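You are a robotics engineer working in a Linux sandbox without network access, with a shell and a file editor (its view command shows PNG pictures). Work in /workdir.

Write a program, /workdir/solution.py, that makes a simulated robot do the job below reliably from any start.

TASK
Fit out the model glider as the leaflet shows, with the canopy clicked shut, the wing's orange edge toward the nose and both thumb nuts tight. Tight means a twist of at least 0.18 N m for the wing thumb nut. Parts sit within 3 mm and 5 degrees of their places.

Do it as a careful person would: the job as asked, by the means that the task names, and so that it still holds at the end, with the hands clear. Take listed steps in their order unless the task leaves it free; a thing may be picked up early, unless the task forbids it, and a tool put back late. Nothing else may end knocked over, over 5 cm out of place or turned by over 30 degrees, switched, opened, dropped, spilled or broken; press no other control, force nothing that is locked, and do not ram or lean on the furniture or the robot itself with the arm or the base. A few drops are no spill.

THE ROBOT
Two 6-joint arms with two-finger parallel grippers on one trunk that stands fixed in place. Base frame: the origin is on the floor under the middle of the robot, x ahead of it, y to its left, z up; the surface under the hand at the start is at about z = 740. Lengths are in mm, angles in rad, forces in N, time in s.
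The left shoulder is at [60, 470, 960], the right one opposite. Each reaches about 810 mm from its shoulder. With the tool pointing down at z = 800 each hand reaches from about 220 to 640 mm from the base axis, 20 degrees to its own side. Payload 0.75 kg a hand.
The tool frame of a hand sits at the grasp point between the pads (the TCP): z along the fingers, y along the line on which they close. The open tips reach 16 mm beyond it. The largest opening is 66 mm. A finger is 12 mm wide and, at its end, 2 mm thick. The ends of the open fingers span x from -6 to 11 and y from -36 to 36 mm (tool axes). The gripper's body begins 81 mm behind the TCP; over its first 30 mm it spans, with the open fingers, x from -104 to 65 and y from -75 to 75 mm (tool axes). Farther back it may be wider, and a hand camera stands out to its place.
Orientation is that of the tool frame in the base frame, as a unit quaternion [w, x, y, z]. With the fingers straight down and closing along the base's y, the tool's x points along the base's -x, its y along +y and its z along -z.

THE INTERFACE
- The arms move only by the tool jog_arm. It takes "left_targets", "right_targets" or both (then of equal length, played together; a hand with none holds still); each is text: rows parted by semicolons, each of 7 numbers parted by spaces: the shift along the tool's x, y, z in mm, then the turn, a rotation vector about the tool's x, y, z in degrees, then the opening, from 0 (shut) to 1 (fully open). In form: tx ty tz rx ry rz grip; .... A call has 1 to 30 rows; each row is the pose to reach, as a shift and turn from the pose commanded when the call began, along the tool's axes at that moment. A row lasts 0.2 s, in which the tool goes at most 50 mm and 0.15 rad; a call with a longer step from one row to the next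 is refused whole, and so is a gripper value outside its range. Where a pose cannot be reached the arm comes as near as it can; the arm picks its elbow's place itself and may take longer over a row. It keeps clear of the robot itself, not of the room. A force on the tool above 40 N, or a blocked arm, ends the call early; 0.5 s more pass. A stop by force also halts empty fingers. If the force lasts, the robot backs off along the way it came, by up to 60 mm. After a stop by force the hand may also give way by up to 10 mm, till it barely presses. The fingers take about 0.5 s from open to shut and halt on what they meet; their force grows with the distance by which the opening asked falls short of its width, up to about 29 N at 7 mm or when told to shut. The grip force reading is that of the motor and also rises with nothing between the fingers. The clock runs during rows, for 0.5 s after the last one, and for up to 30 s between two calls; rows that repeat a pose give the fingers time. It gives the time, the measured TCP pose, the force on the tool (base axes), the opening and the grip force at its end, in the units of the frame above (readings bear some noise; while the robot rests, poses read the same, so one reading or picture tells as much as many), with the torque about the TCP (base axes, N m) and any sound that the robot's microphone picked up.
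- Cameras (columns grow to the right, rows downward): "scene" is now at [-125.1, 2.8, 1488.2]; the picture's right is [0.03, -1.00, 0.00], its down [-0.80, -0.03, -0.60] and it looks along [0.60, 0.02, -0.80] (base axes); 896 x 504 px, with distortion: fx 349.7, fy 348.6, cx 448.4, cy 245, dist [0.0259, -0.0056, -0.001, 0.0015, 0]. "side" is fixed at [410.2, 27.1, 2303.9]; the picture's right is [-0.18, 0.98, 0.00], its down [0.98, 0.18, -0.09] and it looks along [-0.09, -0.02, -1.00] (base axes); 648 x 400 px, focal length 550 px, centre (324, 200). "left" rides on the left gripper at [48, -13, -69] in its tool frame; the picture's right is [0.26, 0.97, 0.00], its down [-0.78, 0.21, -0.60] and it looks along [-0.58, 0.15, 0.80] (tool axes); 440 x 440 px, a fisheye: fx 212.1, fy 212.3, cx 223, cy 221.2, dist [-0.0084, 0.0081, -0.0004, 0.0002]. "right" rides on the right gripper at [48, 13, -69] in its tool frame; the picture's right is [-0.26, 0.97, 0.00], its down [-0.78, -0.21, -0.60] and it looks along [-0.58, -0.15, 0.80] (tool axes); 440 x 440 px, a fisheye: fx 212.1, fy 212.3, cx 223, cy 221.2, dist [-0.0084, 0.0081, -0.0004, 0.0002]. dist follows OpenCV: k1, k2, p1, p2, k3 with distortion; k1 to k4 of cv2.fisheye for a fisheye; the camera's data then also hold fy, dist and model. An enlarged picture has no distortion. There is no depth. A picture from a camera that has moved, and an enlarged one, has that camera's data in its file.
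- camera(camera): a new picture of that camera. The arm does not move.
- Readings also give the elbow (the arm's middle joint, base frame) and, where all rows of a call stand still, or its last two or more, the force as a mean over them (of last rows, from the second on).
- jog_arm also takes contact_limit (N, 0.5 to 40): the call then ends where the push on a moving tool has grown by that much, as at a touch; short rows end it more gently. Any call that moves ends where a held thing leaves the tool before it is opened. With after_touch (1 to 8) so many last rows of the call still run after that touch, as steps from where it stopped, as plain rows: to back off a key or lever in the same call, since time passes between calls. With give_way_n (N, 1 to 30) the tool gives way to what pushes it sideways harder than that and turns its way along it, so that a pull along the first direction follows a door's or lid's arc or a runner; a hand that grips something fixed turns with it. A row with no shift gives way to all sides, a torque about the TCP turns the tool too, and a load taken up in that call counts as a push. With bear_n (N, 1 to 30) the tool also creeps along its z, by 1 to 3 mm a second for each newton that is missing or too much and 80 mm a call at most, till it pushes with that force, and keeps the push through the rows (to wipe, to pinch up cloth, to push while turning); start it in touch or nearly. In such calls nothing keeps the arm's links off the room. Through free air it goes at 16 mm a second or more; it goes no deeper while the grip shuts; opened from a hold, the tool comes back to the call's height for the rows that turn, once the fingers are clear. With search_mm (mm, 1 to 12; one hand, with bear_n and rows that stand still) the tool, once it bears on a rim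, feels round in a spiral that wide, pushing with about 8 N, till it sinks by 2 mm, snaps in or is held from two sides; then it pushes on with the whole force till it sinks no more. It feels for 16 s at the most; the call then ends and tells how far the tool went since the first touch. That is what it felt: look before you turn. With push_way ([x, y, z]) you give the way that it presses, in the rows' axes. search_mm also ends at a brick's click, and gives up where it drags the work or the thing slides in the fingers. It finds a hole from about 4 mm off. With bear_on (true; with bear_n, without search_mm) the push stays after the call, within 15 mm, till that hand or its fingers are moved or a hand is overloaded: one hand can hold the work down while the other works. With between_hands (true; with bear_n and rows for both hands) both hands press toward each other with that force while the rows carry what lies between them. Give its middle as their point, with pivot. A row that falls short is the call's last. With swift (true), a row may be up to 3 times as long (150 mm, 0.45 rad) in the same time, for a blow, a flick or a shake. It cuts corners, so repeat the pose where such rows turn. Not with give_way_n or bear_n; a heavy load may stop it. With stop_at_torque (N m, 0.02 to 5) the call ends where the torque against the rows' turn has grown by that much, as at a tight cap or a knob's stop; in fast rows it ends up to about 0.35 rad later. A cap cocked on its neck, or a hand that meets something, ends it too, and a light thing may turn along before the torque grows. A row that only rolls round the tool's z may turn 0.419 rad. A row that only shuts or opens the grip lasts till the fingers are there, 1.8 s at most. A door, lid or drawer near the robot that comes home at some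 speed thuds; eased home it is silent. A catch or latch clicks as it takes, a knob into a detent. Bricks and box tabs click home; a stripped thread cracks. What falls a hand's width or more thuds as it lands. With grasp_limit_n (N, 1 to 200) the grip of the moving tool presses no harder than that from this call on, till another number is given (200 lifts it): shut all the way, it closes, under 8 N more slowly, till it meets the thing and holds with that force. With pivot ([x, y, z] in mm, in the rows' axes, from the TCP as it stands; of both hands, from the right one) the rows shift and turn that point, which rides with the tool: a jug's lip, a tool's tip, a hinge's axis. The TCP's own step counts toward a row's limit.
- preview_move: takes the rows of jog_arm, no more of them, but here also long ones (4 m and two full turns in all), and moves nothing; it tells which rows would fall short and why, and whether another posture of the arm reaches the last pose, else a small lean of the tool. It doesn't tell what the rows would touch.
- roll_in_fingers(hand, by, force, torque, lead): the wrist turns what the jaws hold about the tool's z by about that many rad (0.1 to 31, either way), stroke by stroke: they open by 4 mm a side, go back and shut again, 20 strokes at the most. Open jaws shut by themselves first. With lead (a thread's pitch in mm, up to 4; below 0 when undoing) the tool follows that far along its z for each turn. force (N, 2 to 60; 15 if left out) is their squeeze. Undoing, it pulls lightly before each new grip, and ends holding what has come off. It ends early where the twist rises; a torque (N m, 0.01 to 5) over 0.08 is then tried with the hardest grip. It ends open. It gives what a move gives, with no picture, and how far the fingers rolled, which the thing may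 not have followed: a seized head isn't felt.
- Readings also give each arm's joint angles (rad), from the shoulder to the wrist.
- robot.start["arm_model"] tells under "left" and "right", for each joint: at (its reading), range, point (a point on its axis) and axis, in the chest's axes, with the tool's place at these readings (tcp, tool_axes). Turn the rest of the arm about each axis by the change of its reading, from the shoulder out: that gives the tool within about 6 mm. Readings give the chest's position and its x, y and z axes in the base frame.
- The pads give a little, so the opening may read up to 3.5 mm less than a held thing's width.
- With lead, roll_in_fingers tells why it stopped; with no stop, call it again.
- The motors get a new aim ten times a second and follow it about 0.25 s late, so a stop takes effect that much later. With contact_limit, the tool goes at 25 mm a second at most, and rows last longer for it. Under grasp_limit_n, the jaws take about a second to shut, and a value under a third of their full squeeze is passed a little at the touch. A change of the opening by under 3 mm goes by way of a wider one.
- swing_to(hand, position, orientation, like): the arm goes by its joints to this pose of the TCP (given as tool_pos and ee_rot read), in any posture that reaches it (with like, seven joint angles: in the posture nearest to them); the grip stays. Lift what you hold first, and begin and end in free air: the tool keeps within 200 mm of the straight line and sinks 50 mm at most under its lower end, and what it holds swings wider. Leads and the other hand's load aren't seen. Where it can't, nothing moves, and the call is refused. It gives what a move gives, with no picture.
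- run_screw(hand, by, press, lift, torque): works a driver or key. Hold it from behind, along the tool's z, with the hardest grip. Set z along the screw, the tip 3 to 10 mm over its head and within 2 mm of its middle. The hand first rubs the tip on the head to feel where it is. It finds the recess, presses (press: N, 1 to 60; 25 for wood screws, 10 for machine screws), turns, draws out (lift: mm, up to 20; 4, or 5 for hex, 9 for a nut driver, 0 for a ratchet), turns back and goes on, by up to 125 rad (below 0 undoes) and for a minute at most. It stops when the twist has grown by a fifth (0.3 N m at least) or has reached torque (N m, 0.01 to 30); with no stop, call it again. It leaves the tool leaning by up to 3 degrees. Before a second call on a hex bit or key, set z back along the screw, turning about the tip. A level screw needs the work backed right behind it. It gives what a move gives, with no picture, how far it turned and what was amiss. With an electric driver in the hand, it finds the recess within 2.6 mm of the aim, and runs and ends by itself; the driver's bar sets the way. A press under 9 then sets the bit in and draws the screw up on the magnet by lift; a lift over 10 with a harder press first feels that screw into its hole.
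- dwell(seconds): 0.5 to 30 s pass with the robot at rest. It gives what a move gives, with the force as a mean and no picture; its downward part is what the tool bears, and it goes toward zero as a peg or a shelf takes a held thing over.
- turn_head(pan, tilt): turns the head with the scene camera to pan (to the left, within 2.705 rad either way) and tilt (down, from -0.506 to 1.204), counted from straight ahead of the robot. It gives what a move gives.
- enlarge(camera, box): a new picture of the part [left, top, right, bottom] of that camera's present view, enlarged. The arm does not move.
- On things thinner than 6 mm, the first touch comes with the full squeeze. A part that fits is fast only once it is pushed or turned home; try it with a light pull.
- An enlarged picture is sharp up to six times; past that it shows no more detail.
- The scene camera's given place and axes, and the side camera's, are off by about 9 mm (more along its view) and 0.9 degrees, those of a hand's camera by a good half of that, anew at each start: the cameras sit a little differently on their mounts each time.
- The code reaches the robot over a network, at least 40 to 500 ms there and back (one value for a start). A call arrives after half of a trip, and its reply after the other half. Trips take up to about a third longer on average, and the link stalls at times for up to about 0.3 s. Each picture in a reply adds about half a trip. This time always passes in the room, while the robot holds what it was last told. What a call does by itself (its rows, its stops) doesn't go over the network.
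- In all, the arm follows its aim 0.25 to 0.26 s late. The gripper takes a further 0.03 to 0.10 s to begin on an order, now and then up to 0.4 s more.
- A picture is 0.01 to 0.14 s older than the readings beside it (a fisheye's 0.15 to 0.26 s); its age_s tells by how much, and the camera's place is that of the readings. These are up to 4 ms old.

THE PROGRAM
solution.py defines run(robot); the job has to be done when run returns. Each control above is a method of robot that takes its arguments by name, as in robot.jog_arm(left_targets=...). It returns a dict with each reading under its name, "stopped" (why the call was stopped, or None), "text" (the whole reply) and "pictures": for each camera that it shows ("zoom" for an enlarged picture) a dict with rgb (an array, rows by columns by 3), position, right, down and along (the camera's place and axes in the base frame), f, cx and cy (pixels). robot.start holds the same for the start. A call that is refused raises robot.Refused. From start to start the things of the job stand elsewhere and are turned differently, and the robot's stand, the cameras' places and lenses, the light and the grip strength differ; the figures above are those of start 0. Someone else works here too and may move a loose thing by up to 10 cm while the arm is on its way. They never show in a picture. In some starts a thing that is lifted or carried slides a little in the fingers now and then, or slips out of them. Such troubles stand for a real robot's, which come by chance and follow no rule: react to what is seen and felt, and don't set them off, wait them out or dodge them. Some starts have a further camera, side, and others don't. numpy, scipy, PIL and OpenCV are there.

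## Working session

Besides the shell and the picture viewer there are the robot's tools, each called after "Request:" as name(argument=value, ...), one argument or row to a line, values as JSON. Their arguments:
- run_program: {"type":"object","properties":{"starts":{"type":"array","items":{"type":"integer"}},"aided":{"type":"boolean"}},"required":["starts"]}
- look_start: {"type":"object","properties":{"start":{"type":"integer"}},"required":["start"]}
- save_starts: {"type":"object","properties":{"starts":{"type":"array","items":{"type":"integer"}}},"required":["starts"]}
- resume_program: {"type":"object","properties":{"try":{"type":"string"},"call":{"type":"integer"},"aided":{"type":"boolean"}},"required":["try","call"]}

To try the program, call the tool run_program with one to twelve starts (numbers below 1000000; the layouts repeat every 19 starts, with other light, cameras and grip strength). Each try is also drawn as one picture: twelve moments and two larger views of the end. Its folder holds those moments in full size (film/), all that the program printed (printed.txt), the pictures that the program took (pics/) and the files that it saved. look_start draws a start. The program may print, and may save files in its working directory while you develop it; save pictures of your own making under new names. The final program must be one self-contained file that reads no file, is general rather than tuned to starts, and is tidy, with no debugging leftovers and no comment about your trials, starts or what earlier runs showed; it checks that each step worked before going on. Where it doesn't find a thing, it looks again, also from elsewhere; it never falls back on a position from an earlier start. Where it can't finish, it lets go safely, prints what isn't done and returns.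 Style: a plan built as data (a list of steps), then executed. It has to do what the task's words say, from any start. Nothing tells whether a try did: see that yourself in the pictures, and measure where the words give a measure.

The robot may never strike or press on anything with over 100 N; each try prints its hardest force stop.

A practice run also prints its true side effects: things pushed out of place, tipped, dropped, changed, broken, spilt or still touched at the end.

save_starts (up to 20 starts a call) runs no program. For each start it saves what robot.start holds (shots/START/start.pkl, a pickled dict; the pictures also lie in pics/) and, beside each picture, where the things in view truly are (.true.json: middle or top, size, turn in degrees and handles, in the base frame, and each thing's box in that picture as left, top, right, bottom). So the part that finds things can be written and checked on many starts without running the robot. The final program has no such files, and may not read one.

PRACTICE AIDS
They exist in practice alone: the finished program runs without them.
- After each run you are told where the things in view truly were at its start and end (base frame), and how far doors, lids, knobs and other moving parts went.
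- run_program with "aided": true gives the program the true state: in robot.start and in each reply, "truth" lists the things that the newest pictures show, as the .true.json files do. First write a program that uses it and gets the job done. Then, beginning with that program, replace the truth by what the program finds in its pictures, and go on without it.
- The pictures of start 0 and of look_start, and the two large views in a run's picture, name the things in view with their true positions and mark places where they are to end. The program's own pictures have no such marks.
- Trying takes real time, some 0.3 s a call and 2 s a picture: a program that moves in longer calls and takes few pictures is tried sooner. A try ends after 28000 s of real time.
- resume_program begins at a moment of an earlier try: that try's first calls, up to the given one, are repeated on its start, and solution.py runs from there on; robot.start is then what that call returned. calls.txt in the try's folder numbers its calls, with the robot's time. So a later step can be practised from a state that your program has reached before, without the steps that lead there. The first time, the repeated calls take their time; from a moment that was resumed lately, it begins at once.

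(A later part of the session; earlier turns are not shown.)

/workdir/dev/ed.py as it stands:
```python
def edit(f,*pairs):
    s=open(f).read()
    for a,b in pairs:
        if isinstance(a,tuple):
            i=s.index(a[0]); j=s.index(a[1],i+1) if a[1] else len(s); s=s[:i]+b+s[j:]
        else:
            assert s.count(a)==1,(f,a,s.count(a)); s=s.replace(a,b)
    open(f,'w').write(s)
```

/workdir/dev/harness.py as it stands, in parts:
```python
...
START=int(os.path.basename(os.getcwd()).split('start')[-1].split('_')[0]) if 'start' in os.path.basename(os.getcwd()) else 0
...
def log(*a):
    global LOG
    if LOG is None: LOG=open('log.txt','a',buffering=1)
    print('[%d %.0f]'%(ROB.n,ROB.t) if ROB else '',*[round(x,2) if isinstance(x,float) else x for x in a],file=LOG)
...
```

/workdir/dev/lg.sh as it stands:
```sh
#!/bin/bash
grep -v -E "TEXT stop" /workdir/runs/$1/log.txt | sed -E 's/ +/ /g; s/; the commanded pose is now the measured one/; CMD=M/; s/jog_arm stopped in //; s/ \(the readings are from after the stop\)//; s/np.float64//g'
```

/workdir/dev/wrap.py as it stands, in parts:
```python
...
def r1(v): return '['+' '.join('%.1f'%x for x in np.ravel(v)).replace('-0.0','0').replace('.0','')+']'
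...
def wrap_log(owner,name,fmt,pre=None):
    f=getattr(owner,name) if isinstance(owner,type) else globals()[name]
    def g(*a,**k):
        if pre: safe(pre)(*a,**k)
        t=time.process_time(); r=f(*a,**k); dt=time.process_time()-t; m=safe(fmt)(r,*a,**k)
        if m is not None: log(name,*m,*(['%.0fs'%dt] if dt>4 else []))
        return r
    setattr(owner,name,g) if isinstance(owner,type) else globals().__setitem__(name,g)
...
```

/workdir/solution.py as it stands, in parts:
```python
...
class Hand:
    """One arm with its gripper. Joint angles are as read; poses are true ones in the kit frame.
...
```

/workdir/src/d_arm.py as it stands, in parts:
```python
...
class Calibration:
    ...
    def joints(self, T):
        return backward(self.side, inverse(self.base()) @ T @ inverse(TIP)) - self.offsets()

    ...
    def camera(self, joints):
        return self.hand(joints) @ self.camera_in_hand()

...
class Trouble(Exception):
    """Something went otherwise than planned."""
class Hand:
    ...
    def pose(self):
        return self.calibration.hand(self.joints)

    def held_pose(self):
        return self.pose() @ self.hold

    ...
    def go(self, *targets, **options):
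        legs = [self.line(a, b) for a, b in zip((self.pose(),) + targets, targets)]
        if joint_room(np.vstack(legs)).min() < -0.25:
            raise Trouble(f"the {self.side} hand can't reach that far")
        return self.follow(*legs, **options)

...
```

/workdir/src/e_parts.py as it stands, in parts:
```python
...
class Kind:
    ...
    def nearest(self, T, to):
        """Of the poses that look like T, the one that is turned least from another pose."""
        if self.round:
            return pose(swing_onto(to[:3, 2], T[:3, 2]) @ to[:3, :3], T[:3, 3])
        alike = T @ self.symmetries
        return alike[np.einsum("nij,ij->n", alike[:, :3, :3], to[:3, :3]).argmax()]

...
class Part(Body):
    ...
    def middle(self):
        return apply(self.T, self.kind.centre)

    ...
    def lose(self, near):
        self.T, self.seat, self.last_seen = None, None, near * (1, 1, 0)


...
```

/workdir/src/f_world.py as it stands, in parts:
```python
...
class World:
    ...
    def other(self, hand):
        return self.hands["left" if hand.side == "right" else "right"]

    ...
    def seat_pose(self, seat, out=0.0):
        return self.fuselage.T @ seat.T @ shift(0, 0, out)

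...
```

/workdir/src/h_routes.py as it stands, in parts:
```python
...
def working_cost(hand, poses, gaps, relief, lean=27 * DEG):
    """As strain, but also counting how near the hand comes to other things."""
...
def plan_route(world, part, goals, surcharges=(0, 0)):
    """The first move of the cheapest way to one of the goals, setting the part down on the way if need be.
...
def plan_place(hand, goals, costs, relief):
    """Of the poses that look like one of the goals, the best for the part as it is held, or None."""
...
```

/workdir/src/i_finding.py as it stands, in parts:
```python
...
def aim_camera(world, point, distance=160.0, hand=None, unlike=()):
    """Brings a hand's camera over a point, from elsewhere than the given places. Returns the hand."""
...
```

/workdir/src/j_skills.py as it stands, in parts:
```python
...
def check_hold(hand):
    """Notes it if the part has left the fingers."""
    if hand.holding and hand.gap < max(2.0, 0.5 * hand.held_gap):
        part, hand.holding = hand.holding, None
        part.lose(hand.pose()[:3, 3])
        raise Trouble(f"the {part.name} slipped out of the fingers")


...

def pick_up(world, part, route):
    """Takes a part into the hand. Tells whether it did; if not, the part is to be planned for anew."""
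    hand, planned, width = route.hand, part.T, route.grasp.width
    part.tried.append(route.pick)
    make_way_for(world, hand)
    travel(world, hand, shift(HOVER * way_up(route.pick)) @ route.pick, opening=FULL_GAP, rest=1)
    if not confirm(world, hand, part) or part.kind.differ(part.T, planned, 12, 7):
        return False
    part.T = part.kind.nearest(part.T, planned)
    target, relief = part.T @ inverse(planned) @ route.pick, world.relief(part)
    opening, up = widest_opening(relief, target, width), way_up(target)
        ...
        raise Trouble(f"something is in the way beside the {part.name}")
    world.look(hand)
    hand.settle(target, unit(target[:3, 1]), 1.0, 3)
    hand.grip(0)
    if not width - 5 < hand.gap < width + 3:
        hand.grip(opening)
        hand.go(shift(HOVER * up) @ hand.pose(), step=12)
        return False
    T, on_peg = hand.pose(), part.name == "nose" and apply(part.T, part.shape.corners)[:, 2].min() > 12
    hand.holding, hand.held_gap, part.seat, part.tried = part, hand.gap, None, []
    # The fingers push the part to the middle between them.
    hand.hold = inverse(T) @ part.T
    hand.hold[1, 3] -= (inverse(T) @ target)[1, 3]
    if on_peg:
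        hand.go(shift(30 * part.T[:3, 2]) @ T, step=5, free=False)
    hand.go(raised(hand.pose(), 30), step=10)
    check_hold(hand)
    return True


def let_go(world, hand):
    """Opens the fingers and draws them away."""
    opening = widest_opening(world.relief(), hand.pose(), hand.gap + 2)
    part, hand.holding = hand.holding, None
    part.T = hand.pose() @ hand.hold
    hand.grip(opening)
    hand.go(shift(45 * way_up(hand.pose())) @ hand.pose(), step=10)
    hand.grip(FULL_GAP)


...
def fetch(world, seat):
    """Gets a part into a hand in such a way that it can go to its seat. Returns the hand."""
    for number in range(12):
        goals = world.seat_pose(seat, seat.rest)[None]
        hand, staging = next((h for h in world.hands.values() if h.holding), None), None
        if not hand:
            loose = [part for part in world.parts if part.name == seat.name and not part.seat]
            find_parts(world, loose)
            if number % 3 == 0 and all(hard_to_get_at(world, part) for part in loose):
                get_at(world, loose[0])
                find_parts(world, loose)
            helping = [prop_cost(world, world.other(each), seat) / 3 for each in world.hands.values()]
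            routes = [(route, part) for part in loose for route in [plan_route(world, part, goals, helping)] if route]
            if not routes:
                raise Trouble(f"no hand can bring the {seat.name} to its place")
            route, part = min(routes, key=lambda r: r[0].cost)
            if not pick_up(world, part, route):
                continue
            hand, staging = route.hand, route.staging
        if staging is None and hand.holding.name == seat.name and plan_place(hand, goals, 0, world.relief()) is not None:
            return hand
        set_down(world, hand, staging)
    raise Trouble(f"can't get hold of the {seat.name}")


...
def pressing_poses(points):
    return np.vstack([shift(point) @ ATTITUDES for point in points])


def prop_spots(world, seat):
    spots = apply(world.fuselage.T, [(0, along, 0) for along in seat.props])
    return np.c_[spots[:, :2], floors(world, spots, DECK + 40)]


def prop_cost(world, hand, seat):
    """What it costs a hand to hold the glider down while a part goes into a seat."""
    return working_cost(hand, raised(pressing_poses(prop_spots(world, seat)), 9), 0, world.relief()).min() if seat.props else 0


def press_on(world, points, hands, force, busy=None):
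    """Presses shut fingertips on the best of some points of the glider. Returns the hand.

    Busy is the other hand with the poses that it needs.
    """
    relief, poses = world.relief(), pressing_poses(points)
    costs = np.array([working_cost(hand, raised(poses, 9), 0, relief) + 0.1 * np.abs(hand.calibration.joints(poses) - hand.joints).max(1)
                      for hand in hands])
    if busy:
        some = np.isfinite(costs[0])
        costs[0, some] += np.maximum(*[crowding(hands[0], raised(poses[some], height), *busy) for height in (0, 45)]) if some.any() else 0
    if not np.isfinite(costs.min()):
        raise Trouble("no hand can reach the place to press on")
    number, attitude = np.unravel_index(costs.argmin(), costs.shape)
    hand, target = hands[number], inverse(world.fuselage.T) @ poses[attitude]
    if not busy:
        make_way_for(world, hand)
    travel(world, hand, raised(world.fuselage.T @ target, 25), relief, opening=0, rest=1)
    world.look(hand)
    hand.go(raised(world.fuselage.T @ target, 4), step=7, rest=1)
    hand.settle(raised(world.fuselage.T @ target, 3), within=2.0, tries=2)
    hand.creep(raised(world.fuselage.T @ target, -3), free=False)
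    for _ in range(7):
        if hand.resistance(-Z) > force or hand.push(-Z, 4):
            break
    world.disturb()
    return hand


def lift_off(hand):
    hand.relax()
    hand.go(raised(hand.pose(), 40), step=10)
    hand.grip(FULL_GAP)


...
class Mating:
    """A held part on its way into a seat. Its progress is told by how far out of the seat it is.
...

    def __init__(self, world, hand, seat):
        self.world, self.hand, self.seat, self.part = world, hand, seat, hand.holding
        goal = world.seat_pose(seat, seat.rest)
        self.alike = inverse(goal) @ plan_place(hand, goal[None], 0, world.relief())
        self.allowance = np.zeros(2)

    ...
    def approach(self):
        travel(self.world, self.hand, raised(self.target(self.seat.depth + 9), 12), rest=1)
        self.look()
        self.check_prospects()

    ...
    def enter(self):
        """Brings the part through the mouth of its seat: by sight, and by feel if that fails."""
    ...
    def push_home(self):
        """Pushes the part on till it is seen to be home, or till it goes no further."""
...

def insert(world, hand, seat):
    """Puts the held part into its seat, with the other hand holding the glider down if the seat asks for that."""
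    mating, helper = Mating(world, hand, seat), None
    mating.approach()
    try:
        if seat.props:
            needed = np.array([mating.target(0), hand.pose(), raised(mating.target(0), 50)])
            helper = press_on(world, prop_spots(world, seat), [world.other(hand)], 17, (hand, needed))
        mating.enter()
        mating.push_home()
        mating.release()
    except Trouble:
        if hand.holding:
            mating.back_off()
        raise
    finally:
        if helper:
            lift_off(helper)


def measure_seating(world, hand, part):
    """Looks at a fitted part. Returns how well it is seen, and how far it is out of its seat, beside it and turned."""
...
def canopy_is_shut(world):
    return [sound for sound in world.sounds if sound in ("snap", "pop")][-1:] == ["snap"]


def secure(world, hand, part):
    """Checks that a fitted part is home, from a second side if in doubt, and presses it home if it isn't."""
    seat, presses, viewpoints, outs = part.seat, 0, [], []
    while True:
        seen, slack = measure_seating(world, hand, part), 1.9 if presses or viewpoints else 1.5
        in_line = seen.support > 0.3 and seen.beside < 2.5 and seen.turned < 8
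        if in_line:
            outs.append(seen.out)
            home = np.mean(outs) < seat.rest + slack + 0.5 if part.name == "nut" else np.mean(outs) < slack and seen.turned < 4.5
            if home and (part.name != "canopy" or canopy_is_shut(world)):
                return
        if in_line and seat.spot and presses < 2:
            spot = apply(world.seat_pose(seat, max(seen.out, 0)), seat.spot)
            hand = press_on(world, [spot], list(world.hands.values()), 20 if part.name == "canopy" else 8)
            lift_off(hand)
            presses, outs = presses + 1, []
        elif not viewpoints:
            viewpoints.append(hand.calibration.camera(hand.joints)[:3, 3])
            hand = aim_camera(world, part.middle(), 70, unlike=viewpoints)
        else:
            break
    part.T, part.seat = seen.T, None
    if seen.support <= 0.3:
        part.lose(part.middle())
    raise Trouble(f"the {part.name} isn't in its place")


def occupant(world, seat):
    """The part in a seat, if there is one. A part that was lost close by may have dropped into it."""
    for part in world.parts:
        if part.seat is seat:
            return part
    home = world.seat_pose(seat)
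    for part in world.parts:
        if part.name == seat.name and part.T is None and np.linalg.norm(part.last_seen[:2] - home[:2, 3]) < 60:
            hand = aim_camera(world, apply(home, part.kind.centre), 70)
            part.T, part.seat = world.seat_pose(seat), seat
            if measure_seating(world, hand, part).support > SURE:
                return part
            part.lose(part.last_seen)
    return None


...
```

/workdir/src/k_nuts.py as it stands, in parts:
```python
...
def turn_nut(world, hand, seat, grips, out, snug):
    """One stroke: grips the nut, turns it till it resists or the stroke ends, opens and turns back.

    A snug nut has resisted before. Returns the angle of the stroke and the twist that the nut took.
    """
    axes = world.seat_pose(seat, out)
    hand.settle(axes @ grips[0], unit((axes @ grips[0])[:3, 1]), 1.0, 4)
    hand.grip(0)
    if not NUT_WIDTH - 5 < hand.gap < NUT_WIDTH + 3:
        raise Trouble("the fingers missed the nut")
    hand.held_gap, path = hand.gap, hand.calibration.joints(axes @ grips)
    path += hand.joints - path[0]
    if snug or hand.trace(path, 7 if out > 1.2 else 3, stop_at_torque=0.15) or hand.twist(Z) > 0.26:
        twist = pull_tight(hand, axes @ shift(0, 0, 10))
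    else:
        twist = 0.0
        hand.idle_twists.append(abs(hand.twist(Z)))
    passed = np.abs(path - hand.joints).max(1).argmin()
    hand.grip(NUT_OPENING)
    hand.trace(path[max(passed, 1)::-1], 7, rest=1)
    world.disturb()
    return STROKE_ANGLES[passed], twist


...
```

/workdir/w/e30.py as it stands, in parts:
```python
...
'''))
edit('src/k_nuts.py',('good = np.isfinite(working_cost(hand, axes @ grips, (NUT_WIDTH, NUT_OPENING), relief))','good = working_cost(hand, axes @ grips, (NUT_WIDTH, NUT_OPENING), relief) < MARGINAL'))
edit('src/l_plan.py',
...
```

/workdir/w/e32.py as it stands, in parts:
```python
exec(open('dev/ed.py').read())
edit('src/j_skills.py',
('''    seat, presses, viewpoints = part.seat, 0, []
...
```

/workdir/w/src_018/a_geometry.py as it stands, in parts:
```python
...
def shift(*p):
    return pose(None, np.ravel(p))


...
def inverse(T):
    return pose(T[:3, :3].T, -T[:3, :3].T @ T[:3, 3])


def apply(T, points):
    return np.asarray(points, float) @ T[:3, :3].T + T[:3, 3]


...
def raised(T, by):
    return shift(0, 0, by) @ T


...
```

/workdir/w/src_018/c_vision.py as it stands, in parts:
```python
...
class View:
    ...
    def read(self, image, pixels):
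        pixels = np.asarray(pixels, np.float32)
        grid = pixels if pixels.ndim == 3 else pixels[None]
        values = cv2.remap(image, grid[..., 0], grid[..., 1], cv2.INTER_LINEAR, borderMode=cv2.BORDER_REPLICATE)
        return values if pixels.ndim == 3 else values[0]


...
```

```bash
cd /workdir && python3 - <<'E'
exec(open('dev/ed.py').read())
edit('src/j_skills.py',
('''def pick_up(world, part, route):
    """Takes a part into the hand. Tells whether it did; if not, the part is to be planned for anew."""
''','''def take_hold(world, part, route):
    """Shuts the fingers on a part. Tells whether they have it; if not, the part is to be planned for anew."""
'''),
(('''    T, on_peg = hand.pose(), part.name == "nose"''','def let_go('),
'''    hand.holding, hand.held_gap, part.seat, part.tried = part, hand.gap, None, []
    # The fingers push the part to the middle between them.
    hand.hold = inverse(hand.pose()) @ part.T
    hand.hold[1, 3] -= (inverse(hand.pose()) @ target)[1, 3]
    return True


def pick_up(world, part, route):
    """As take_hold, and lifts the part."""
    if not take_hold(world, part, route):
        return False
    hand = route.hand
    if part.name == "nose" and apply(part.T, part.shape.corners)[:, 2].min() > 12:
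        hand.go(shift(30 * part.T[:3, 2]) @ hand.pose(), step=5, free=False)
    hand.go(raised(hand.pose(), 30), step=10)
    check_hold(hand)
    return True


'''),
('''            helping = [prop_cost(world, world.other(each), seat) / 3 for each in world.hands.values()]
            routes = [(route, part) for part in loose for route in [plan_route(world, part, goals, helping)] if route]
''','''            helping = prop_costs(world, seat)
            routes = [(route, part) for part in loose for route in [plan_route(world, part, goals, helping)] if route]
'''),
(('def prop_cost(world, hand, seat):','def press_on('),
'''def prop_costs(world, seat):
    """What it costs each hand that the other one has to hold the glider down while it fills a seat."""
    if not seat.props:
        return 0, 0
    poses, relief = raised(pressing_poses(prop_spots(world, seat)), 9), world.relief()
    return [working_cost(world.other(hand), poses, 0, relief).min() / 3 for hand in world.hands.values()]


'''),
('''    def __init__(self, world, hand, seat):
        self.world, self.hand, self.seat, self.part = world, hand, seat, hand.holding
        goal = world.seat_pose(seat, seat.rest)
        self.alike = inverse(goal) @ plan_place(hand, goal[None], 0, world.relief())
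''','''    def __init__(self, world, hand, seat, entered):
        self.world, self.hand, self.seat, self.part = world, hand, seat, hand.holding
        goal = world.seat_pose(seat, seat.rest)
        self.alike = inverse(goal) @ (self.part.kind.nearest(goal, hand.held_pose()) if entered else plan_place(hand, goal[None], 0, world.relief()))
'''),
(('def insert(world, hand, seat):','    try:'),
'''def insert(world, hand, seat, entered=False):
    """Puts the held part into its seat, with the other hand holding the glider down if the seat asks for that."""
    mating, helper = Mating(world, hand, seat, entered), None
    if not entered:
        mating.approach()
'''),
('''        mating.enter()
        mating.push_home()
''','''        if not entered:
            mating.enter()
        mating.push_home()
'''),
(('def secure(world, hand, part):','def occupant('),
'''def push_again(world, part, T):
    """Grips a part that is at a pose short of home and pushes it on. Returns the hand."""
    seat, part.seat = part.seat, None
    part.T = part.holder = T
    route = plan_route(world, part, T[None], prop_costs(world, seat))
    if not route or route.staging is not None or not take_hold(world, part, route):
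        raise Trouble(f"can't get hold of the {part.name} to push it home")
    insert(world, route.hand, seat, entered=True)
    return route.hand


def secure(world, hand, part):
    """Checks that a fitted part is home, from other sides if in doubt, and presses it home if it isn't."""
    seat, presses, viewpoints, outs = part.seat, 0, [], []
    while True:
        seen, slack = measure_seating(world, hand, part), 1.9 if presses or viewpoints else 1.5
        in_line = seen.support > 0.3 and seen.beside < 2.5 and seen.turned < 8
        if in_line:
            outs.append(seen.out)
            home = np.median(outs) < seat.rest + slack + 0.5 if part.name == "nut" else np.median(outs) < slack and seen.turned < 4.5
            if home and (part.name != "canopy" or canopy_is_shut(world)):
                return
        if in_line and seat.spot and presses < 2:
            spot = apply(world.seat_pose(seat, max(seen.out, 0)), seat.spot)
            hand = press_on(world, [spot], list(world.hands.values()), 20 if part.name == "canopy" else 8)
            lift_off(hand)
            presses, outs = presses + 1, []
        elif len(viewpoints) < (2 if min(outs, default=slack) < slack else 1):
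            viewpoints.append(hand.calibration.camera(hand.joints)[:3, 3])
            hand = aim_camera(world, part.middle(), 70, unlike=viewpoints)
        elif in_line and not presses and part.name != "nut":
            hand = push_again(world, part, seen.T)
            presses, viewpoints, outs = 1, [], []
        else:
            break
    part.T, part.seat = seen.T, None
    if in_line:
        part.holder = seen.T
    elif seen.support <= 0.3:
        part.lose(part.middle())
    raise Trouble(f"the {part.name} isn't in its place")


'''))
edit('src/k_nuts.py',
('''    hand.held_gap, path = hand.gap, hand.calibration.joints(axes @ grips)
''','''    hand.held_gap, gripped, path = hand.gap, hand.pose(), hand.calibration.joints(axes @ grips)
'''),
('''    passed = np.abs(path - hand.joints).max(1).argmin()
''','''    if out > seat.rest - 1 and hand.pose()[2, 3] > gripped[2, 3] + 5:
        hand.holding, hand.hold = occupant(world, seat), inverse(gripped) @ axes
        hand.holding.seat = None
        raise Trouble("the nut has climbed off its stud")
    passed = np.abs(path - hand.joints).max(1).argmin()
'''))
E
grep -n "holder" src/*.py | cut -c1-170; ls dev; cat dev/res*.py 2>/dev/null | head -40
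```

```text
src/e_parts.py:115:# Where the kit's holders keep a part. These are the first places to look at.
src/e_parts.py:128:        self.holder = HOLDERS.get(name)
src/e_parts.py:130:        self.last_seen = np.array([0, -330 if name in ("nut", "sensor") else 330, 0.0]) if self.holder is None else self.holder[:3, 3]
src/e_parts.py:135:    def in_holder(self):
src/e_parts.py:136:        return self.holder is not None and not self.kind.differ(self.T, self.holder)
src/i_finding.py:40:        expected = [Body(part.shape, part.holder) for part in world.parts if part.expected]
src/i_finding.py:187:def try_holder(world, part, view):
src/i_finding.py:188:    """Fits a part where its holder keeps it. Returns how likely it is there."""
src/i_finding.py:189:    part.T = part.holder
src/i_finding.py:194:def check_holders(world, view):
src/i_finding.py:195:    """Looks for missing parts in those of the kit's holders that a view shows."""
src/i_finding.py:197:        if part.T is None and part.holder is not None and view.faces(apply(part.holder, part.kind.centre), 30)[0]:
src/i_finding.py:199:            if try_holder(world, part, view) < SURE:
src/i_finding.py:210:    check_holders(world, view)
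src/i_finding.py:254:            check_holders(world, world.look(hand, view))
src/i_finding.py:303:    results = [] if part.in_holder() else [(sort_out(world, part, close), part.T)]
src/i_finding.py:304:    if part.holder is not None and np.linalg.norm(apply(part.holder, part.kind.centre) - middle) < 60:
src/i_finding.py:305:        results.append((try_holder(world, part, close) + 0.04, part.T))
src/j_skills.py:358:    part.T = part.holder = T
src/j_skills.py:392:        part.holder = seen.T
ba.py
base.py
build.py
draw.py
e1.py
e2.py
e3.py
e4.py
e5.py
e6.py
e7.py
e8.py
e9.py
ed.py
fing.py
full.py
geo.py
harness.py
kin0.py
ld.py
lg.sh
lib.py
mix.py
mock.py
mont.py
par0.py
part.py
plot.py
prev.py
replay.py
t1.py
t2.py
vis0.py
wrap.py
wrap_old.py
```

```bash
cd /workdir && cat > dev/force.py <<'E'
def choose(plan): return plan,3,3300
wrap_log(None,'push_again',lambda r,w,p,T:(p.name,r.side))
FAKE=dict(final=False,pushed=set(),short=True,climb=True)
_ph=Mating.push_home
def push_home(m):
    if m.part.name=='nose' and FAKE['short']:
        FAKE['short']=False; seat=m.seat; m.seat=seat._replace(rest=3.5,overrun=0); _ph(m); m.seat=seat
    else: _ph(m)
Mating.push_home=push_home
_msx=measure_seating
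def measure_seating(w,h,p):
    r=_msx(w,h,p)
    if not FAKE['final'] and p.name=='nose' and r.out<6: return r._replace(out=0.0)
    if FAKE['final'] and p.name in('fin','sensor') and id(p) not in FAKE['pushed']: return r._replace(out=2.5)
    return r
_pa=push_again
def push_again(w,p,T):
    FAKE['pushed'].add(id(p)); return _pa(w,p,T)
_lo=look_over
def look_over(w,*s):
    FAKE['final']=True; return _lo(w,*s)
_tr=Hand.trace
def trace(h,path,step,**k):
    r=_tr(h,path,step,**k)
    if 'stop_at_torque' in k and FAKE['climb'] and START%2==0 and not r:
        FAKE['climb']=False; h.go(raised(h.pose(),9),step=3,rest=2,free=False); log('FAKE CLIMB',r1(h.pose()[:3,3]))
    return r
Hand.trace=trace
PLAN=[s._replace(skill=globals()[s.skill.__name__]) for s in PLAN]
E
cat dev/build.py; python3 dev/build.py dev/harness.py dev/wrap.py dev/force.py && python3 -c "import ast;ast.parse(open('solution.py').read())" && python3 -m pyflakes solution.py 2>&1 | head
```

```text
import glob,sys
text='\n\n'.join(open(f).read().rstrip('\n')+'\n' for f in sorted(glob.glob('/workdir/src/*.py')))
for f in sys.argv[1:]: text+='\n\n'+open(f).read()
open('/workdir/solution.py','w').write(text)
python3.13: No module named pyflakes
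```

Request:
run_program(
  starts=[191,195,199,192,202,206],
)

```text
start 191: the program ran to its end; ended at 2250 s after 1192 calls; force stops 0; side effects: none; picture: runs/023_start191/film.png
truly, at the start (base frame, mm): glider fuselage middle [505.0, -87.0, 801.0], turned -90.0 degrees; nose ballast middle [658.0, 332.0, 753.0], turned -57.0 degrees; model battery middle [363.0, 319.0, 764.0], turned -3.0 degrees; flight logger middle [491.0, 239.0, 764.0], turned 102.0 degrees; glider wing middle [395.0, -95.0, 766.0], turned 0.0 degrees; wingtip sensor middle [378.0, -323.0, 770.0], turned -61.0 degrees; wingtip sensor middle [597.0, -292.0, 770.0], turned -89.0 degrees; tailplane middle [535.0, -365.0, 766.0], turned -90.0 degrees; tail fin middle [570.0, -468.0, 789.0], turned -90.0 degrees; glider nose middle [585.0, 253.0, 786.0], turned 89.0 degrees; canopy middle [517.0, 369.0, 764.0], turned 77.0 degrees; wing thumb nut middle [653.0, -359.0, 747.0], turned -157.0 degrees; wing thumb nut middle [342.0, -378.0, 747.0], turned 54.0 degrees; glider kit board middle [495.0, -95.0, 771.0], turned -90.0 degrees
truly, at the end (base frame, mm): glider fuselage middle [517.0, -96.0, 801.0], turned -92.0 degrees; nose ballast middle [521.0, 28.0, 839.0], turned -110.0 degrees; model battery middle [520.0, -8.0, 839.0], turned -92.0 degrees; flight logger middle [519.0, -46.0, 839.0], turned 88.0 degrees; glider wing middle [517.0, -110.0, 831.0], turned -92.0 degrees; wingtip sensor middle [366.0, -96.0, 846.0], turned -31.0 degrees; wingtip sensor middle [669.0, -106.0, 846.0], turned -89.0 degrees; tailplane middle [513.0, -257.0, 831.0], turned -92.0 degrees; tail fin middle [512.0, -260.0, 872.0], turned -92.0 degrees; glider nose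 middle [523.0, 94.0, 809.0], turned 175.0 degrees; canopy middle [520.0, -10.0, 843.0], turned -92.0 degrees; wing thumb nut middle [487.0, -108.0, 843.0], turned 176.0 degrees; wing thumb nut middle [547.0, -110.0, 843.0], turned -34.0 degrees
The glider is fitted out.

start 195: the program ran to its end; ended at 2143 s after 1115 calls; force stops 0; side effects: none; picture: runs/023_start195/film.png
truly, at the start (base frame, mm): glider fuselage middle [505.0, -37.0, 801.0], turned -90.0 degrees; nose ballast middle [473.0, 383.0, 764.0], turned 12.0 degrees; model battery middle [594.0, 400.0, 759.0], turned 130.0 degrees; flight logger middle [412.0, 309.0, 764.0], turned -112.0 degrees; glider wing middle [395.0, -45.0, 766.0], turned 0.0 degrees; wingtip sensor middle [363.0, -288.0, 770.0], turned 145.0 degrees; wingtip sensor middle [657.0, -373.0, 758.0], turned 156.0 degrees; tailplane middle [535.0, -315.0, 766.0], turned -90.0 degrees; tail fin middle [570.0, -418.0, 789.0], turned -90.0 degrees; glider nose middle [585.0, 303.0, 785.0], turned 88.0 degrees; canopy middle [490.0, 275.0, 768.0], turned -90.0 degrees; wing thumb nut middle [437.0, -503.0, 747.0], turned -138.0 degrees; wing thumb nut middle [622.0, -190.0, 759.0], turned -106.0 degrees; glider kit board middle [495.0, -45.0, 771.0], turned -90.0 degrees
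truly, at the end (base frame, mm): glider fuselage middle [504.0, -44.0, 801.0], turned -89.0 degrees; nose ballast middle [502.0, 80.0, 839.0], turned 91.0 degrees; model battery middle [502.0, 44.0, 839.0], turned 91.0 degrees; flight logger middle [503.0, 7.0, 839.0], turned -89.0 degrees; glider wing middle [504.0, -56.0, 831.0], turned -90.0 degrees; wingtip sensor middle [352.0, -49.0, 846.0], turned 150.0 degrees; wingtip sensor middle [657.0, -47.0, 846.0], turned 150.0 degrees; tailplane middle [506.0, -205.0, 831.0], turned -90.0 degrees; tail fin middle [505.0, -208.0, 872.0], turned -89.0 degrees; glider nose middle [502.0, 147.0, 809.0], turned 16.0 degrees; canopy middle [503.0, 43.0, 843.0], turned -89.0 degrees; wing thumb nut middle [534.0, -57.0, 843.0], turned 91.0 degrees; wing thumb nut middle [474.0, -57.0, 843.0], turned -140.0 degrees; test rod middle [670.0, -710.0, 930.0], turned 95.0 degrees
The glider is fitted out.

start 199: the program ran to its end; ended at 2249 s after 1276 calls; force stops 0; side effects: none; picture: runs/023_start199/film.png
truly, at the start (base frame, mm): glider fuselage middle [505.0, 63.0, 801.0], turned -90.0 degrees; nose ballast middle [414.0, 514.0, 752.0], turned 165.0 degrees; model battery middle [467.0, 408.0, 764.0], turned 61.0 degrees; flight logger middle [371.0, 390.0, 764.0], turned 107.0 degrees; glider wing middle [395.0, 55.0, 766.0], turned 0.0 degrees; wingtip sensor middle [418.0, -219.0, 770.0], turned 58.0 degrees; wingtip sensor middle [388.0, -173.0, 770.0], turned 120.0 degrees; tailplane middle [535.0, -215.0, 766.0], turned -90.0 degrees; tail fin middle [570.0, -318.0, 789.0], turned -90.0 degrees; glider nose middle [585.0, 403.0, 786.0], turned 89.0 degrees; canopy middle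 [506.0, 518.0, 764.0], turned -130.0 degrees; wing thumb nut middle [527.0, -357.0, 759.0], turned -164.0 degrees; wing thumb nut middle [359.0, -418.0, 747.0], turned -114.0 degrees; glider kit board middle [495.0, 55.0, 771.0], turned -90.0 degrees
truly, at the end (base frame, mm): glider fuselage middle [501.0, 58.0, 801.0], turned -91.0 degrees; nose ballast middle [504.0, 182.0, 839.0], turned 89.0 degrees; model battery middle [504.0, 146.0, 839.0], turned 89.0 degrees; flight logger middle [503.0, 109.0, 839.0], turned -92.0 degrees; glider wing middle [500.0, 45.0, 831.0], turned -92.0 degrees; wingtip sensor middle [652.0, 47.0, 846.0], turned 27.0 degrees; wingtip sensor middle [388.0, 215.0, 770.0], turned 150.0 degrees; tailplane middle [497.0, -102.0, 831.0], turned -91.0 degrees; tail fin middle [497.0, -106.0, 872.0], turned -91.0 degrees; glider nose middle [506.0, 248.0, 809.0], turned 178.0 degrees; canopy middle [503.0, 145.0, 843.0], turned 88.0 degrees; wing thumb nut middle [531.0, 44.0, 843.0], turned 106.0 degrees; wing thumb nut middle [471.0, 46.0, 843.0], turned -61.0 degrees; test rod middle [670.0, -610.0, 930.0], turned 95.0 degrees; test rod middle [670.0, -670.0, 930.0], turned 96.0 degrees; test rod middle [670.0, -730.0, 930.0], turned 87.0 degrees
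Couldn't see that all has stayed in place: no hand can reach the place to press on.
Couldn't see that all has stayed in place: no hand can reach the place to press on.
Couldn't see that all has stayed in place: no hand can reach the place to press on.
Not done: see that all has stayed in place.

start 192: the program ran to its end; ended at 1828 s after 1077 calls; force stops 0; side effects: none; picture: runs/023_start192/film.png
truly, at the start (base frame, mm): glider fuselage middle [361.0, -86.0, 801.0], turned -90.0 degrees; nose ballast middle [407.0, 318.0, 764.0], turned 119.0 degrees; model battery middle [522.0, 307.0, 753.0], turned 79.0 degrees; flight logger middle [265.0, 370.0, 752.0], turned -21.0 degrees; glider wing middle [251.0, -93.0, 766.0], turned 0.0 degrees; wingtip sensor middle [519.0, -380.0, 758.0], turned -6.0 degrees; wingtip sensor middle [435.0, -569.0, 758.0], turned -26.0 degrees; tailplane middle [389.0, -364.0, 766.0], turned -90.0 degrees; tail fin middle [423.0, -467.0, 789.0], turned -90.0 degrees; glider nose middle [444.0, 254.0, 785.0], turned 88.0 degrees; canopy middle [312.0, 301.0, 768.0], turned 1.0 degrees; wing thumb nut middle [330.0, -569.0, 747.0], turned 75.0 degrees; wing thumb nut middle [242.0, -532.0, 752.0], turned -44.0 degrees; glider kit board middle [351.0, -94.0, 771.0], turned -90.0 degrees; glider leaflet middle [669.0, -93.0, 873.0], turned -87.0 degrees
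truly, at the end (base frame, mm): glider fuselage middle [358.0, -109.0, 801.0], turned -104.0 degrees; nose ballast middle [388.0, 12.0, 839.0], turned 76.0 degrees; model battery middle [380.0, -23.0, 839.0], turned -104.0 degrees; flight logger middle [370.0, -60.0, 839.0], turned 76.0 degrees; glider wing middle [354.0, -121.0, 831.0], turned -104.0 degrees; wingtip sensor middle [504.0, -151.0, 846.0], turned 13.0 degrees; wingtip sensor middle [209.0, -75.0, 846.0], turned -44.0 degrees; tailplane middle [318.0, -265.0, 831.0], turned -105.0 degrees; tail fin middle [317.0, -268.0, 872.0], turned -104.0 degrees; glider nose middle [404.0, 75.0, 809.0], turned -12.0 degrees; canopy middle [379.0, -25.0, 843.0], turned 76.0 degrees; wing thumb nut middle [384.0, -129.0, 843.0], turned 41.0 degrees; wing thumb nut middle [325.0, -114.0, 843.0], turned 92.0 degrees; test rod middle [520.0, -760.0, 930.0], turned 95.0 degrees; test rod middle [520.0, -820.0, 930.0], turned 96.0 degrees
The glider is fitted out.

start 202: the program ran to its end; ended at 2041 s after 1155 calls; force stops 0; side effects: none; picture: runs/023_start202/film.png
truly, at the start (base frame, mm): glider fuselage middle [355.0, -87.0, 801.0], turned -90.0 degrees; nose ballast middle [328.0, 377.0, 752.0], turned 135.0 degrees; model battery middle [193.0, 249.0, 758.0], turned 4.0 degrees; flight logger middle [255.0, 150.0, 764.0], turned -90.0 degrees; glider wing middle [245.0, -95.0, 766.0], turned 0.0 degrees; wingtip sensor middle [401.0, -301.0, 770.0], turned 159.0 degrees; wingtip sensor middle [437.0, -265.0, 770.0], turned -64.0 degrees; tailplane middle [385.0, -365.0, 766.0], turned -90.0 degrees; tail fin middle [420.0, -468.0, 789.0], turned -90.0 degrees; glider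 nose middle [435.0, 253.0, 786.0], turned 88.0 degrees; canopy middle [340.0, 225.0, 768.0], turned -90.0 degrees; wing thumb nut middle [244.0, -555.0, 747.0], turned -134.0 degrees; wing thumb nut middle [291.0, -557.0, 747.0], turned 101.0 degrees; glider kit board middle [345.0, -95.0, 771.0], turned -90.0 degrees
truly, at the end (base frame, mm): glider fuselage middle [356.0, -101.0, 801.0], turned -97.0 degrees; nose ballast middle [371.0, 22.0, 839.0], turned 84.0 degrees; model battery middle [367.0, -14.0, 839.0], turned 83.0 degrees; flight logger middle [362.0, -52.0, 839.0], turned 83.0 degrees; glider wing middle [356.0, -114.0, 831.0], turned -97.0 degrees; wingtip sensor middle [206.0, -88.0, 846.0], turned 143.0 degrees; wingtip sensor middle [508.0, -124.0, 846.0], turned -97.0 degrees; tailplane middle [337.0, -261.0, 831.0], turned -97.0 degrees; tail fin middle [336.0, -264.0, 872.0], turned -97.0 degrees; glider nose middle [379.0, 87.0, 809.0], turned 170.0 degrees; canopy middle [367.0, -15.0, 843.0], turned -97.0 degrees; wing thumb nut middle [325.0, -111.0, 843.0], turned -5.0 degrees; wing thumb nut middle [384.0, -118.0, 843.0], turned 29.0 degrees; test rod middle [520.0, -760.0, 930.0], turned 95.0 degrees; test rod middle [520.0, -820.0, 930.0], turned 96.0 degrees
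The glider is fitted out.

start 206: the program ran to its end; ended at 1768 s after 1094 calls; force stops 0; side effects: none; picture: runs/023_start206/film.png
truly, at the start (base frame, mm): glider fuselage middle [455.0, 63.0, 801.0], turned -90.0 degrees; nose ballast middle [374.0, 515.0, 752.0], turned 141.0 degrees; model battery middle [484.0, 520.0, 753.0], turned -170.0 degrees; flight logger middle [293.0, 488.0, 752.0], turned 11.0 degrees; glider wing middle [345.0, 55.0, 766.0], turned 0.0 degrees; wingtip sensor middle [576.0, -294.0, 770.0], turned -124.0 degrees; wingtip sensor middle [560.0, -338.0, 770.0], turned 45.0 degrees; tailplane middle [485.0, -215.0, 766.0], turned -90.0 degrees; tail fin middle [520.0, -318.0, 789.0], turned -90.0 degrees; glider nose middle [535.0, 403.0, 786.0], turned 88.0 degrees; canopy middle [440.0, 375.0, 768.0], turned -90.0 degrees; wing thumb nut middle [605.0, -340.0, 747.0], turned -146.0 degrees; wing thumb nut middle [295.0, -275.0, 747.0], turned 131.0 degrees; glider kit board middle [445.0, 55.0, 771.0], turned -90.0 degrees
truly, at the end (base frame, mm): glider fuselage middle [451.0, 61.0, 801.0], turned -92.0 degrees; nose ballast middle [455.0, 185.0, 839.0], turned 88.0 degrees; model battery middle [453.0, 149.0, 839.0], turned -92.0 degrees; flight logger middle [453.0, 111.0, 839.0], turned 88.0 degrees; glider wing middle [450.0, 49.0, 831.0], turned -92.0 degrees; wingtip sensor middle [298.0, 62.0, 846.0], turned -92.0 degrees; wingtip sensor middle [602.0, 52.0, 846.0], turned 29.0 degrees; tailplane middle [445.0, -99.0, 831.0], turned -92.0 degrees; tail fin middle [445.0, -102.0, 872.0], turned -92.0 degrees; glider nose middle [457.0, 251.0, 809.0], turned 177.0 degrees;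 canopy middle [453.0, 148.0, 843.0], turned -92.0 degrees; wing thumb nut middle [480.0, 47.0, 843.0], turned -160.0 degrees; wing thumb nut middle [420.0, 49.0, 843.0], turned 124.0 degrees; test rod middle [620.0, -610.0, 930.0], turned 95.0 degrees; test rod middle [620.0, -670.0, 930.0], turned 96.0 degrees; test rod middle [620.0, -730.0, 930.0], turned 87.0 degrees
The glider is fitted out.
```

```bash
cd /workdir && for r in 199 191 192; do echo "== $r"; dev/lg.sh 023_start$r | awk '/===== bring the wingtips/{f=1} f' | grep -E "=====|TROUBLE|measure_seating|push_home|plan_route|press_on|push_again|confirm|slide_gl|handiest" | cut -c1-150 | head -60; done
```

```text
== 199
[884 1590] ===== bring the wingtips within reach
[884 1590] handiest_place True [-18.1 -148.9 0 -0.1 0.1 -13.9]
[884 1590] ===== put the far wingtip sensor in
[884 1590] plan_route sensor 2.5 right z [-.00 .50 -.87] w 17 stage None
[884 1590] plan_route sensor 1.79 right z [-.07 .50 -.87] w 17 stage None
[889 1602] confirm sensor True [89.5 -340.1 20.1] up[-.02 .03 1.00] 0.74
[913 1643] press_on left [22.4 -59.4 112.8] z [.16 -.61 -.78] [-2.7 4.1 17.6]
[931 1666] push_home [0.5 0.9 2] rot [-0.1 1.2 -0.1] F [5.9 3 2.5]
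[941 1679] measure_seating sensor sup 0.60 out 1.8 beside 0.6 turned 0.3
[946 1687] measure_seating sensor sup 0.66 out 0.2 beside 0.5 turned 0.2
[946 1687] ===== put the near wingtip sensor in
[946 1687] plan_route sensor 0.5 right z [.00 .00 -1.00] w 17 stage None
[950 1696] confirm sensor True [89.6 -399.8 18.1] up[-.00 -.00 1.00] 0.57
[975 1741] press_on left [23.1 -66.7 113.5] z [-.17 -.73 -.66] [7.9 -5.1 17.6]
[997 1771] push_home [0.2 0.2 1.7] rot [0.5 -0.4 0.4] F [1.8 3 0.6]
[1007 1784] measure_seating sensor sup 0.63 out 2.0 beside 0.2 turned 0.5
[1012 1794] measure_seating sensor sup 0.62 out 0.7 beside 0.7 turned 0.4
[1012 1794] ===== put the glider back where it stood
[1054 1879] slide_glider [-7.9 -4.4 0 0 0 -1.3] 7s
[1054 1879] ===== see that all has stayed in place
[1058 1883] measure_seating nose sup 0.67 out 0.0 beside 0.2 turned 0.8
[1062 1887] measure_seating canopy sup 0.63 out -1.2 beside 0.2 turned 1.5
[1067 1897] measure_seating fin sup 0.61 out 0.2 beside 0.1 turned 0.1
[1071 1904] measure_seating fin sup 0.64 out 0.1 beside 0.1 turned 0.1
[1071 1904] plan_route fin 0.65 right z [.00 .13 -.99] w 13 stage None
[1075 1909] confirm fin True [-0.2 -160.7 120.7] up[.00 -.00 1.00] 0.79
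[1090 1933] press_on left [6.7 88 109.7] z [.12 -.05 -.99] [-6.3 3 20.5]
[1095 1940] push_home [0.8 -0.5 0.6] rot [-0.9 0 1] F [-2.1 -1.2 -1]
[1101 1949] push_again fin right
[1104 1950] measure_seating fin sup 0.70 out 0.9 beside 0.2 turned 1.2
[1109 1963] measure_seating sensor sup 0.57 out 0.1 beside 0.5 turned 0.5
[1115 1979] measure_seating sensor sup 0.58 out 0.1 beside 0.6 turned 0.5
[1115 1979] plan_route sensor 6.1 left z [.41 -.76 -.50] w 17 stage None 5s
[1121 1999] confirm sensor True [154.6 -8.3 94] up[.00 .00 1.00] 0.58
[1141 2037] press_on right [8.7 -4.6 88.2] z [.33 .56 -.76] [-8.7 -9.7 18.7]
[1146 2044] push_home [-0.7 0.1 0] rot [-0.1 0 -0.4] F [-9.4 6.1 1.1]
[1152 2054] push_again sensor left 12s
[1156 2056] measure_seating sensor sup 0.55 out -0.5 beside 0.4 turned 0.2
[1161 2068] measure_seating sensor sup 0.52 out 1.5 beside 0.3 turned 0.5
[1165 2074] measure_seating sensor sup 0.52 out 1.2 beside 0.6 turned 0.7
[1165 2074] plan_route sensor 0.56 left z [.01 .00 -1.00] w 17 stage None
[1169 2081] confirm sensor True [-147.9 3.5 95.2] up[.01 -.01 1.00] 0.62
[1176 2092] TROUBLE Trouble('no hand can reach the place to press on')
[1196 2120] plan_route sensor 0.57 left z [.00 .00 -1.00] w 17 stage None
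[1201 2131] confirm sensor True [-109.6 159.7 18.1] up[.00 .00 1.00] 0.48
[1213 2152] TROUBLE Trouble('no hand can reach the place to press on')
[1235 2184] plan_route sensor 0.57 left z [.00 .00 -1.00] w 17 stage None
[1239 2189] confirm sensor True [-107.9 158.4 18.1] up[.00 .00 1.00] 0.48
[1253 2212] TROUBLE Trouble('no hand can reach the place to press on')
== 191
[860 1650] ===== bring the wingtips within reach
[860 1650] handiest_place True [-39.2 -26.4 0 0 0 -25.8]
[860 1650] ===== put the far wingtip sensor in
[860 1650] plan_route sensor 1.87 right z [.01 .50 -.87] w 17 stage None
[860 1650] plan_route sensor 1.39 right z [.13 .22 -.97] w 17 stage None
[864 1658] confirm sensor True [-67.5 -259.8 18.1] up[-.00 .00 1.00] 0.53
[887 1704] press_on left [21.4 53.3 112.8] z [.31 -.58 -.76] [-6.3 7.8 18.3]
[902 1725] push_home [0.6 0.6 1] rot [0.5 0.1 0.4] F [-1.5 -0.6 -0.7]
[911 1738] measure_seating sensor sup 0.64 out 1.1 beside 0.3 turned 0.4
[911 1738] ===== put the near wingtip sensor in
[911 1738] plan_route sensor 1.65 right z [.01 .50 -.87] w 17 stage None
[916 1751] confirm sensor True [-117.2 -228.1 18.1] up[-.00 .00 1.00] 0.6
[939 1797] press_on left [20.3 50.7 112.7] z [.02 -.74 -.67] [-0.9 0.3 18.1]
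[954 1818] push_home [-0.1 0.3 0.8] rot [-0.2 0.7 0.4] F [-0.9 -0.3 -1.2]
[964 1831] measure_seating sensor sup 0.67 out 1.8 beside 0.2 turned 0.7
[969 1840] measure_seating sensor sup 0.62 out 0.6 beside 0.2 turned 0.6
[969 1840] ===== put the glider back where it stood
[990 1886] slide_glider [8.4 -8.7 0 0 0 -1]
[990 1886] ===== see that all has stayed in place
[995 1898] measure_seating nose sup 0.59 out 3.2 beside 0.5 turned 1.9
[999 1906] measure_seating nose sup 0.58 out 2.9 beside 0.3 turned 0.4
[999 1906] plan_route nose 0.46 left z [-.00 -.39 -.92] w 32 stage None
[1003 1910] confirm nose True [21.6 191.7 57.4] up[.00 -1.00 -.00] 0.66
[1021 1942] press_on right [23.4 -10.1 86.5] z [.19 .21 -.96] [-1 -0.7 17.7]
[1030 1955] push_home [0.9 0.9 -0.3] rot [0.3 0.3 1.4] F [8 -4.9 1.8]
[1036 1966] push_again nose left
[1039 1967] measure_seating nose sup 0.59 out 0.1 beside 0.4 turned 1.1
[1044 1976] measure_seating canopy sup 0.61 out -2.0 beside 0.2 turned 0.4
[1049 1985] measure_seating fin sup 0.72 out 0.4 beside 0.1 turned 0.4
[1053 1991] measure_seating fin sup 0.65 out -0.3 beside 0.1 turned 0.2
[1053 1991] plan_route fin 0.61 right z [-.00 .00 -1.00] w 13 stage None
[1056 1996] confirm fin True [15.5 -164.2 120.3] up[.00 .00 1.00] 0.78
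[1074 2029] press_on left [30.2 81.1 111.7] z [.28 -.47 -.84] [0.6 -0.7 18.5]
[1079 2036] push_home [-0.5 -0.6 0.1] rot [-1.1 0.1 0.5] F [3 0.7 -0.6]
[1085 2048] push_again fin right 4s
[1089 2050] measure_seating fin sup 0.70 out 0.3 beside 0.2 turned 0.7
[1094 2060] measure_seating sensor sup 0.68 out 0.5 beside 0.4 turned 0.4
[1099 2075] measure_seating sensor sup 0.69 out 0.4 beside 0.2 turned 0.8
[1099 2075] plan_route sensor 5.62 right z [.38 .60 -.70] w 17 stage None 5s
[1104 2094] confirm sensor True [173.1 -9.9 94.5] up[.01 .00 1.00] 0.56 4s
[1125 2136] press_on left [28.3 81.5 112.1] z [.26 -.46 -.85] [-2.2 1.9 18.4]
[1130 2143] push_home [0.5 -0.3 0.3] rot [0.5 0.2 1.6] F [9.5 5.1 1.4]
[1136 2154] push_again sensor right 13s
[1140 2156] measure_seating sensor sup 0.56 out 0.9 beside 0.5 turned 0.4
[1145 2168] measure_seating sensor sup 0.65 out 0.9 beside 0.2 turned 0.2
[1149 2173] measure_seating sensor sup 0.66 out 0.7 beside 0.3 turned 0.5
[1149 2173] plan_route sensor 0.67 right z [-.00 .01 -1.00] w 17 stage None
[1153 2182] confirm sensor True [-132.4 -1.5 94.8] up[.00 .01 1.00] 0.63
[1175 2221] press_on left [33 76.8 113.2] z [.01 -.74 -.67] [4.4 -3.5 17.6]
[1180 2227] push_home [0.5 0 1.1] rot [0.5 -0.3 0.7] F [0.1 0.1 -1.6]
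[1186 2239] push_again sensor right
[1190 2241] measure_seating sensor sup 0.62 out 1.6 beside 0.1 turned 0.3
[1190 2241] ===== take the hands clear
== 192
[779 1365] ===== bring the wingtips within reach
[779 1365] handiest_place True [-12.1 -17.9 0 -0.1 0 -14.2]
[779 1365] ===== put the far wingtip sensor in
[779 1365] plan_route sensor 0.38 right z [.00 -.00 -1.00] w 17 stage None
[779 1365] plan_route sensor 0.51 right z [-.05 -.12 -.99] w 17 stage None
[783 1372] confirm sensor True [169.5 -284.8 6] up[-.00 -.00 1.00] 0.6
[805 1411] press_on left [17.7 42.9 112.2] z [.71 .01 -.71] [-4.8 6.3 18.7]
[832 1449] push_home [0.4 0.2 1.3] rot [0.9 1.4 -2] F [4.4 3.5 2.3]
[842 1461] measure_seating sensor sup 0.65 out 0.4 beside 0.2 turned 0.4
[842 1461] ===== put the near wingtip sensor in
[842 1461] plan_route sensor 0.51 right z [-.05 -.12 -.99] w 17 stage None
[847 1473] confirm sensor True [86.5 -473.6 6] up[.00 -.00 1.00] 0.52
[870 1514] press_on left [25.7 73.1 112.4] z [-.45 -.46 -.76] [4.6 1.8 19.3]
[888 1537] push_home [-0.4 0.2 1.2] rot [-0.4 0.8 0.1] F [0.1 1 1.4]
[898 1549] measure_seating sensor sup 0.58 out 1.1 beside 0.2 turned 0.3
[898 1549] ===== put the glider back where it stood
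[898 1549] ===== see that all has stayed in place
[903 1557] measure_seating nose sup 0.57 out 3.1 beside 0.4 turned 0.7
[907 1562] measure_seating nose sup 0.57 out 3.6 beside 0.7 turned 3.0
[907 1562] plan_route nose 0.01 left z [-.01 -.05 -1.00] w 32 stage None
[911 1568] confirm nose True [46.5 175.8 56.5] up[-.00 -1.00 -.05] 0.82
[923 1588] press_on right [1 -24.4 87.3] z [-.10 .37 -.92] [-4.3 -6.8 18]
[932 1599] push_home [-0.1 0.4 1.4] rot [-0.4 0.9 2.2] F [6 -6.8 3.1]
[938 1609] push_again nose left
[942 1611] measure_seating nose sup 0.73 out 0.3 beside 0.3 turned 1.2
[947 1618] measure_seating canopy sup 0.68 out -0.3 beside 0.2 turned 0.5
[951 1623] measure_seating fin sup 0.72 out 2.0 beside 0.2 turned 0.8
[955 1628] measure_seating fin sup 0.60 out -0.5 beside 0.1 turned 0.1
[955 1628] plan_route fin 0.53 right z [.00 -.00 -1.00] w 13 stage None
[958 1636] confirm fin True [-33 -172.4 120.2] up[-.00 -.00 1.00] 0.74
[971 1658] press_on left [27.6 68.2 111.6] z [-.26 -.47 -.85] [-2.6 6.8 18.9]
[976 1664] push_home [-0.3 0.7 -0.7] rot [0.5 -0.2 1.1] F [3.1 2.1 1.5]
[982 1675] push_again fin right 5s
[985 1676] measure_seating fin sup 0.63 out -0.2 beside 0.3 turned 0.6
[990 1684] measure_seating sensor sup 0.60 out 0.7 beside 0.7 turned 0.5
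[994 1691] measure_seating sensor sup 0.66 out 0.6 beside 0.3 turned 0.6
[994 1691] plan_route sensor 0.61 right z [-.01 .00 -1.00] w 17 stage None
[998 1696] confirm sensor True [150.8 -53 94.7] up[-.00 .01 1.00] 0.62
[1013 1723] press_on left [29.7 66 111.7] z [.43 -.28 -.86] [-3.9 6.4 17.6]
[1018 1729] push_home [0.5 0.9 1] rot [-0.6 0.1 -2.8] F [2.5 1.8 0.7]
[1024 1738] push_again sensor right 4s
[1028 1741] measure_seating sensor sup 0.60 out 1.1 beside 0.8 turned 0.7
[1033 1753] measure_seating sensor sup 0.49 out 3.8 beside 0.5 turned 0.8
[1037 1758] measure_seating sensor sup 0.59 out 0.4 beside 0.1 turned 0.3
[1037 1758] plan_route sensor 0.59 right z [-.00 .00 -1.00] w 17 stage None
[1042 1771] confirm sensor True [-144.1 18.8 94.6] up[-.00 .00 1.00] 0.59
[1060 1799] press_on left [28.1 66.7 111.8] z [-.25 -.45 -.86] [-5.8 9.2 18.8]
[1065 1805] push_home [0.1 0.6 1.1] rot [-0.1 0.5 0.2] F [1 1.9 -0.4]
[1071 1814] push_again sensor right
[1075 1817] measure_seating sensor sup 0.63 out 1.4 beside 0.4 turned 0.7
[1075 1817] ===== take the hands clear
```

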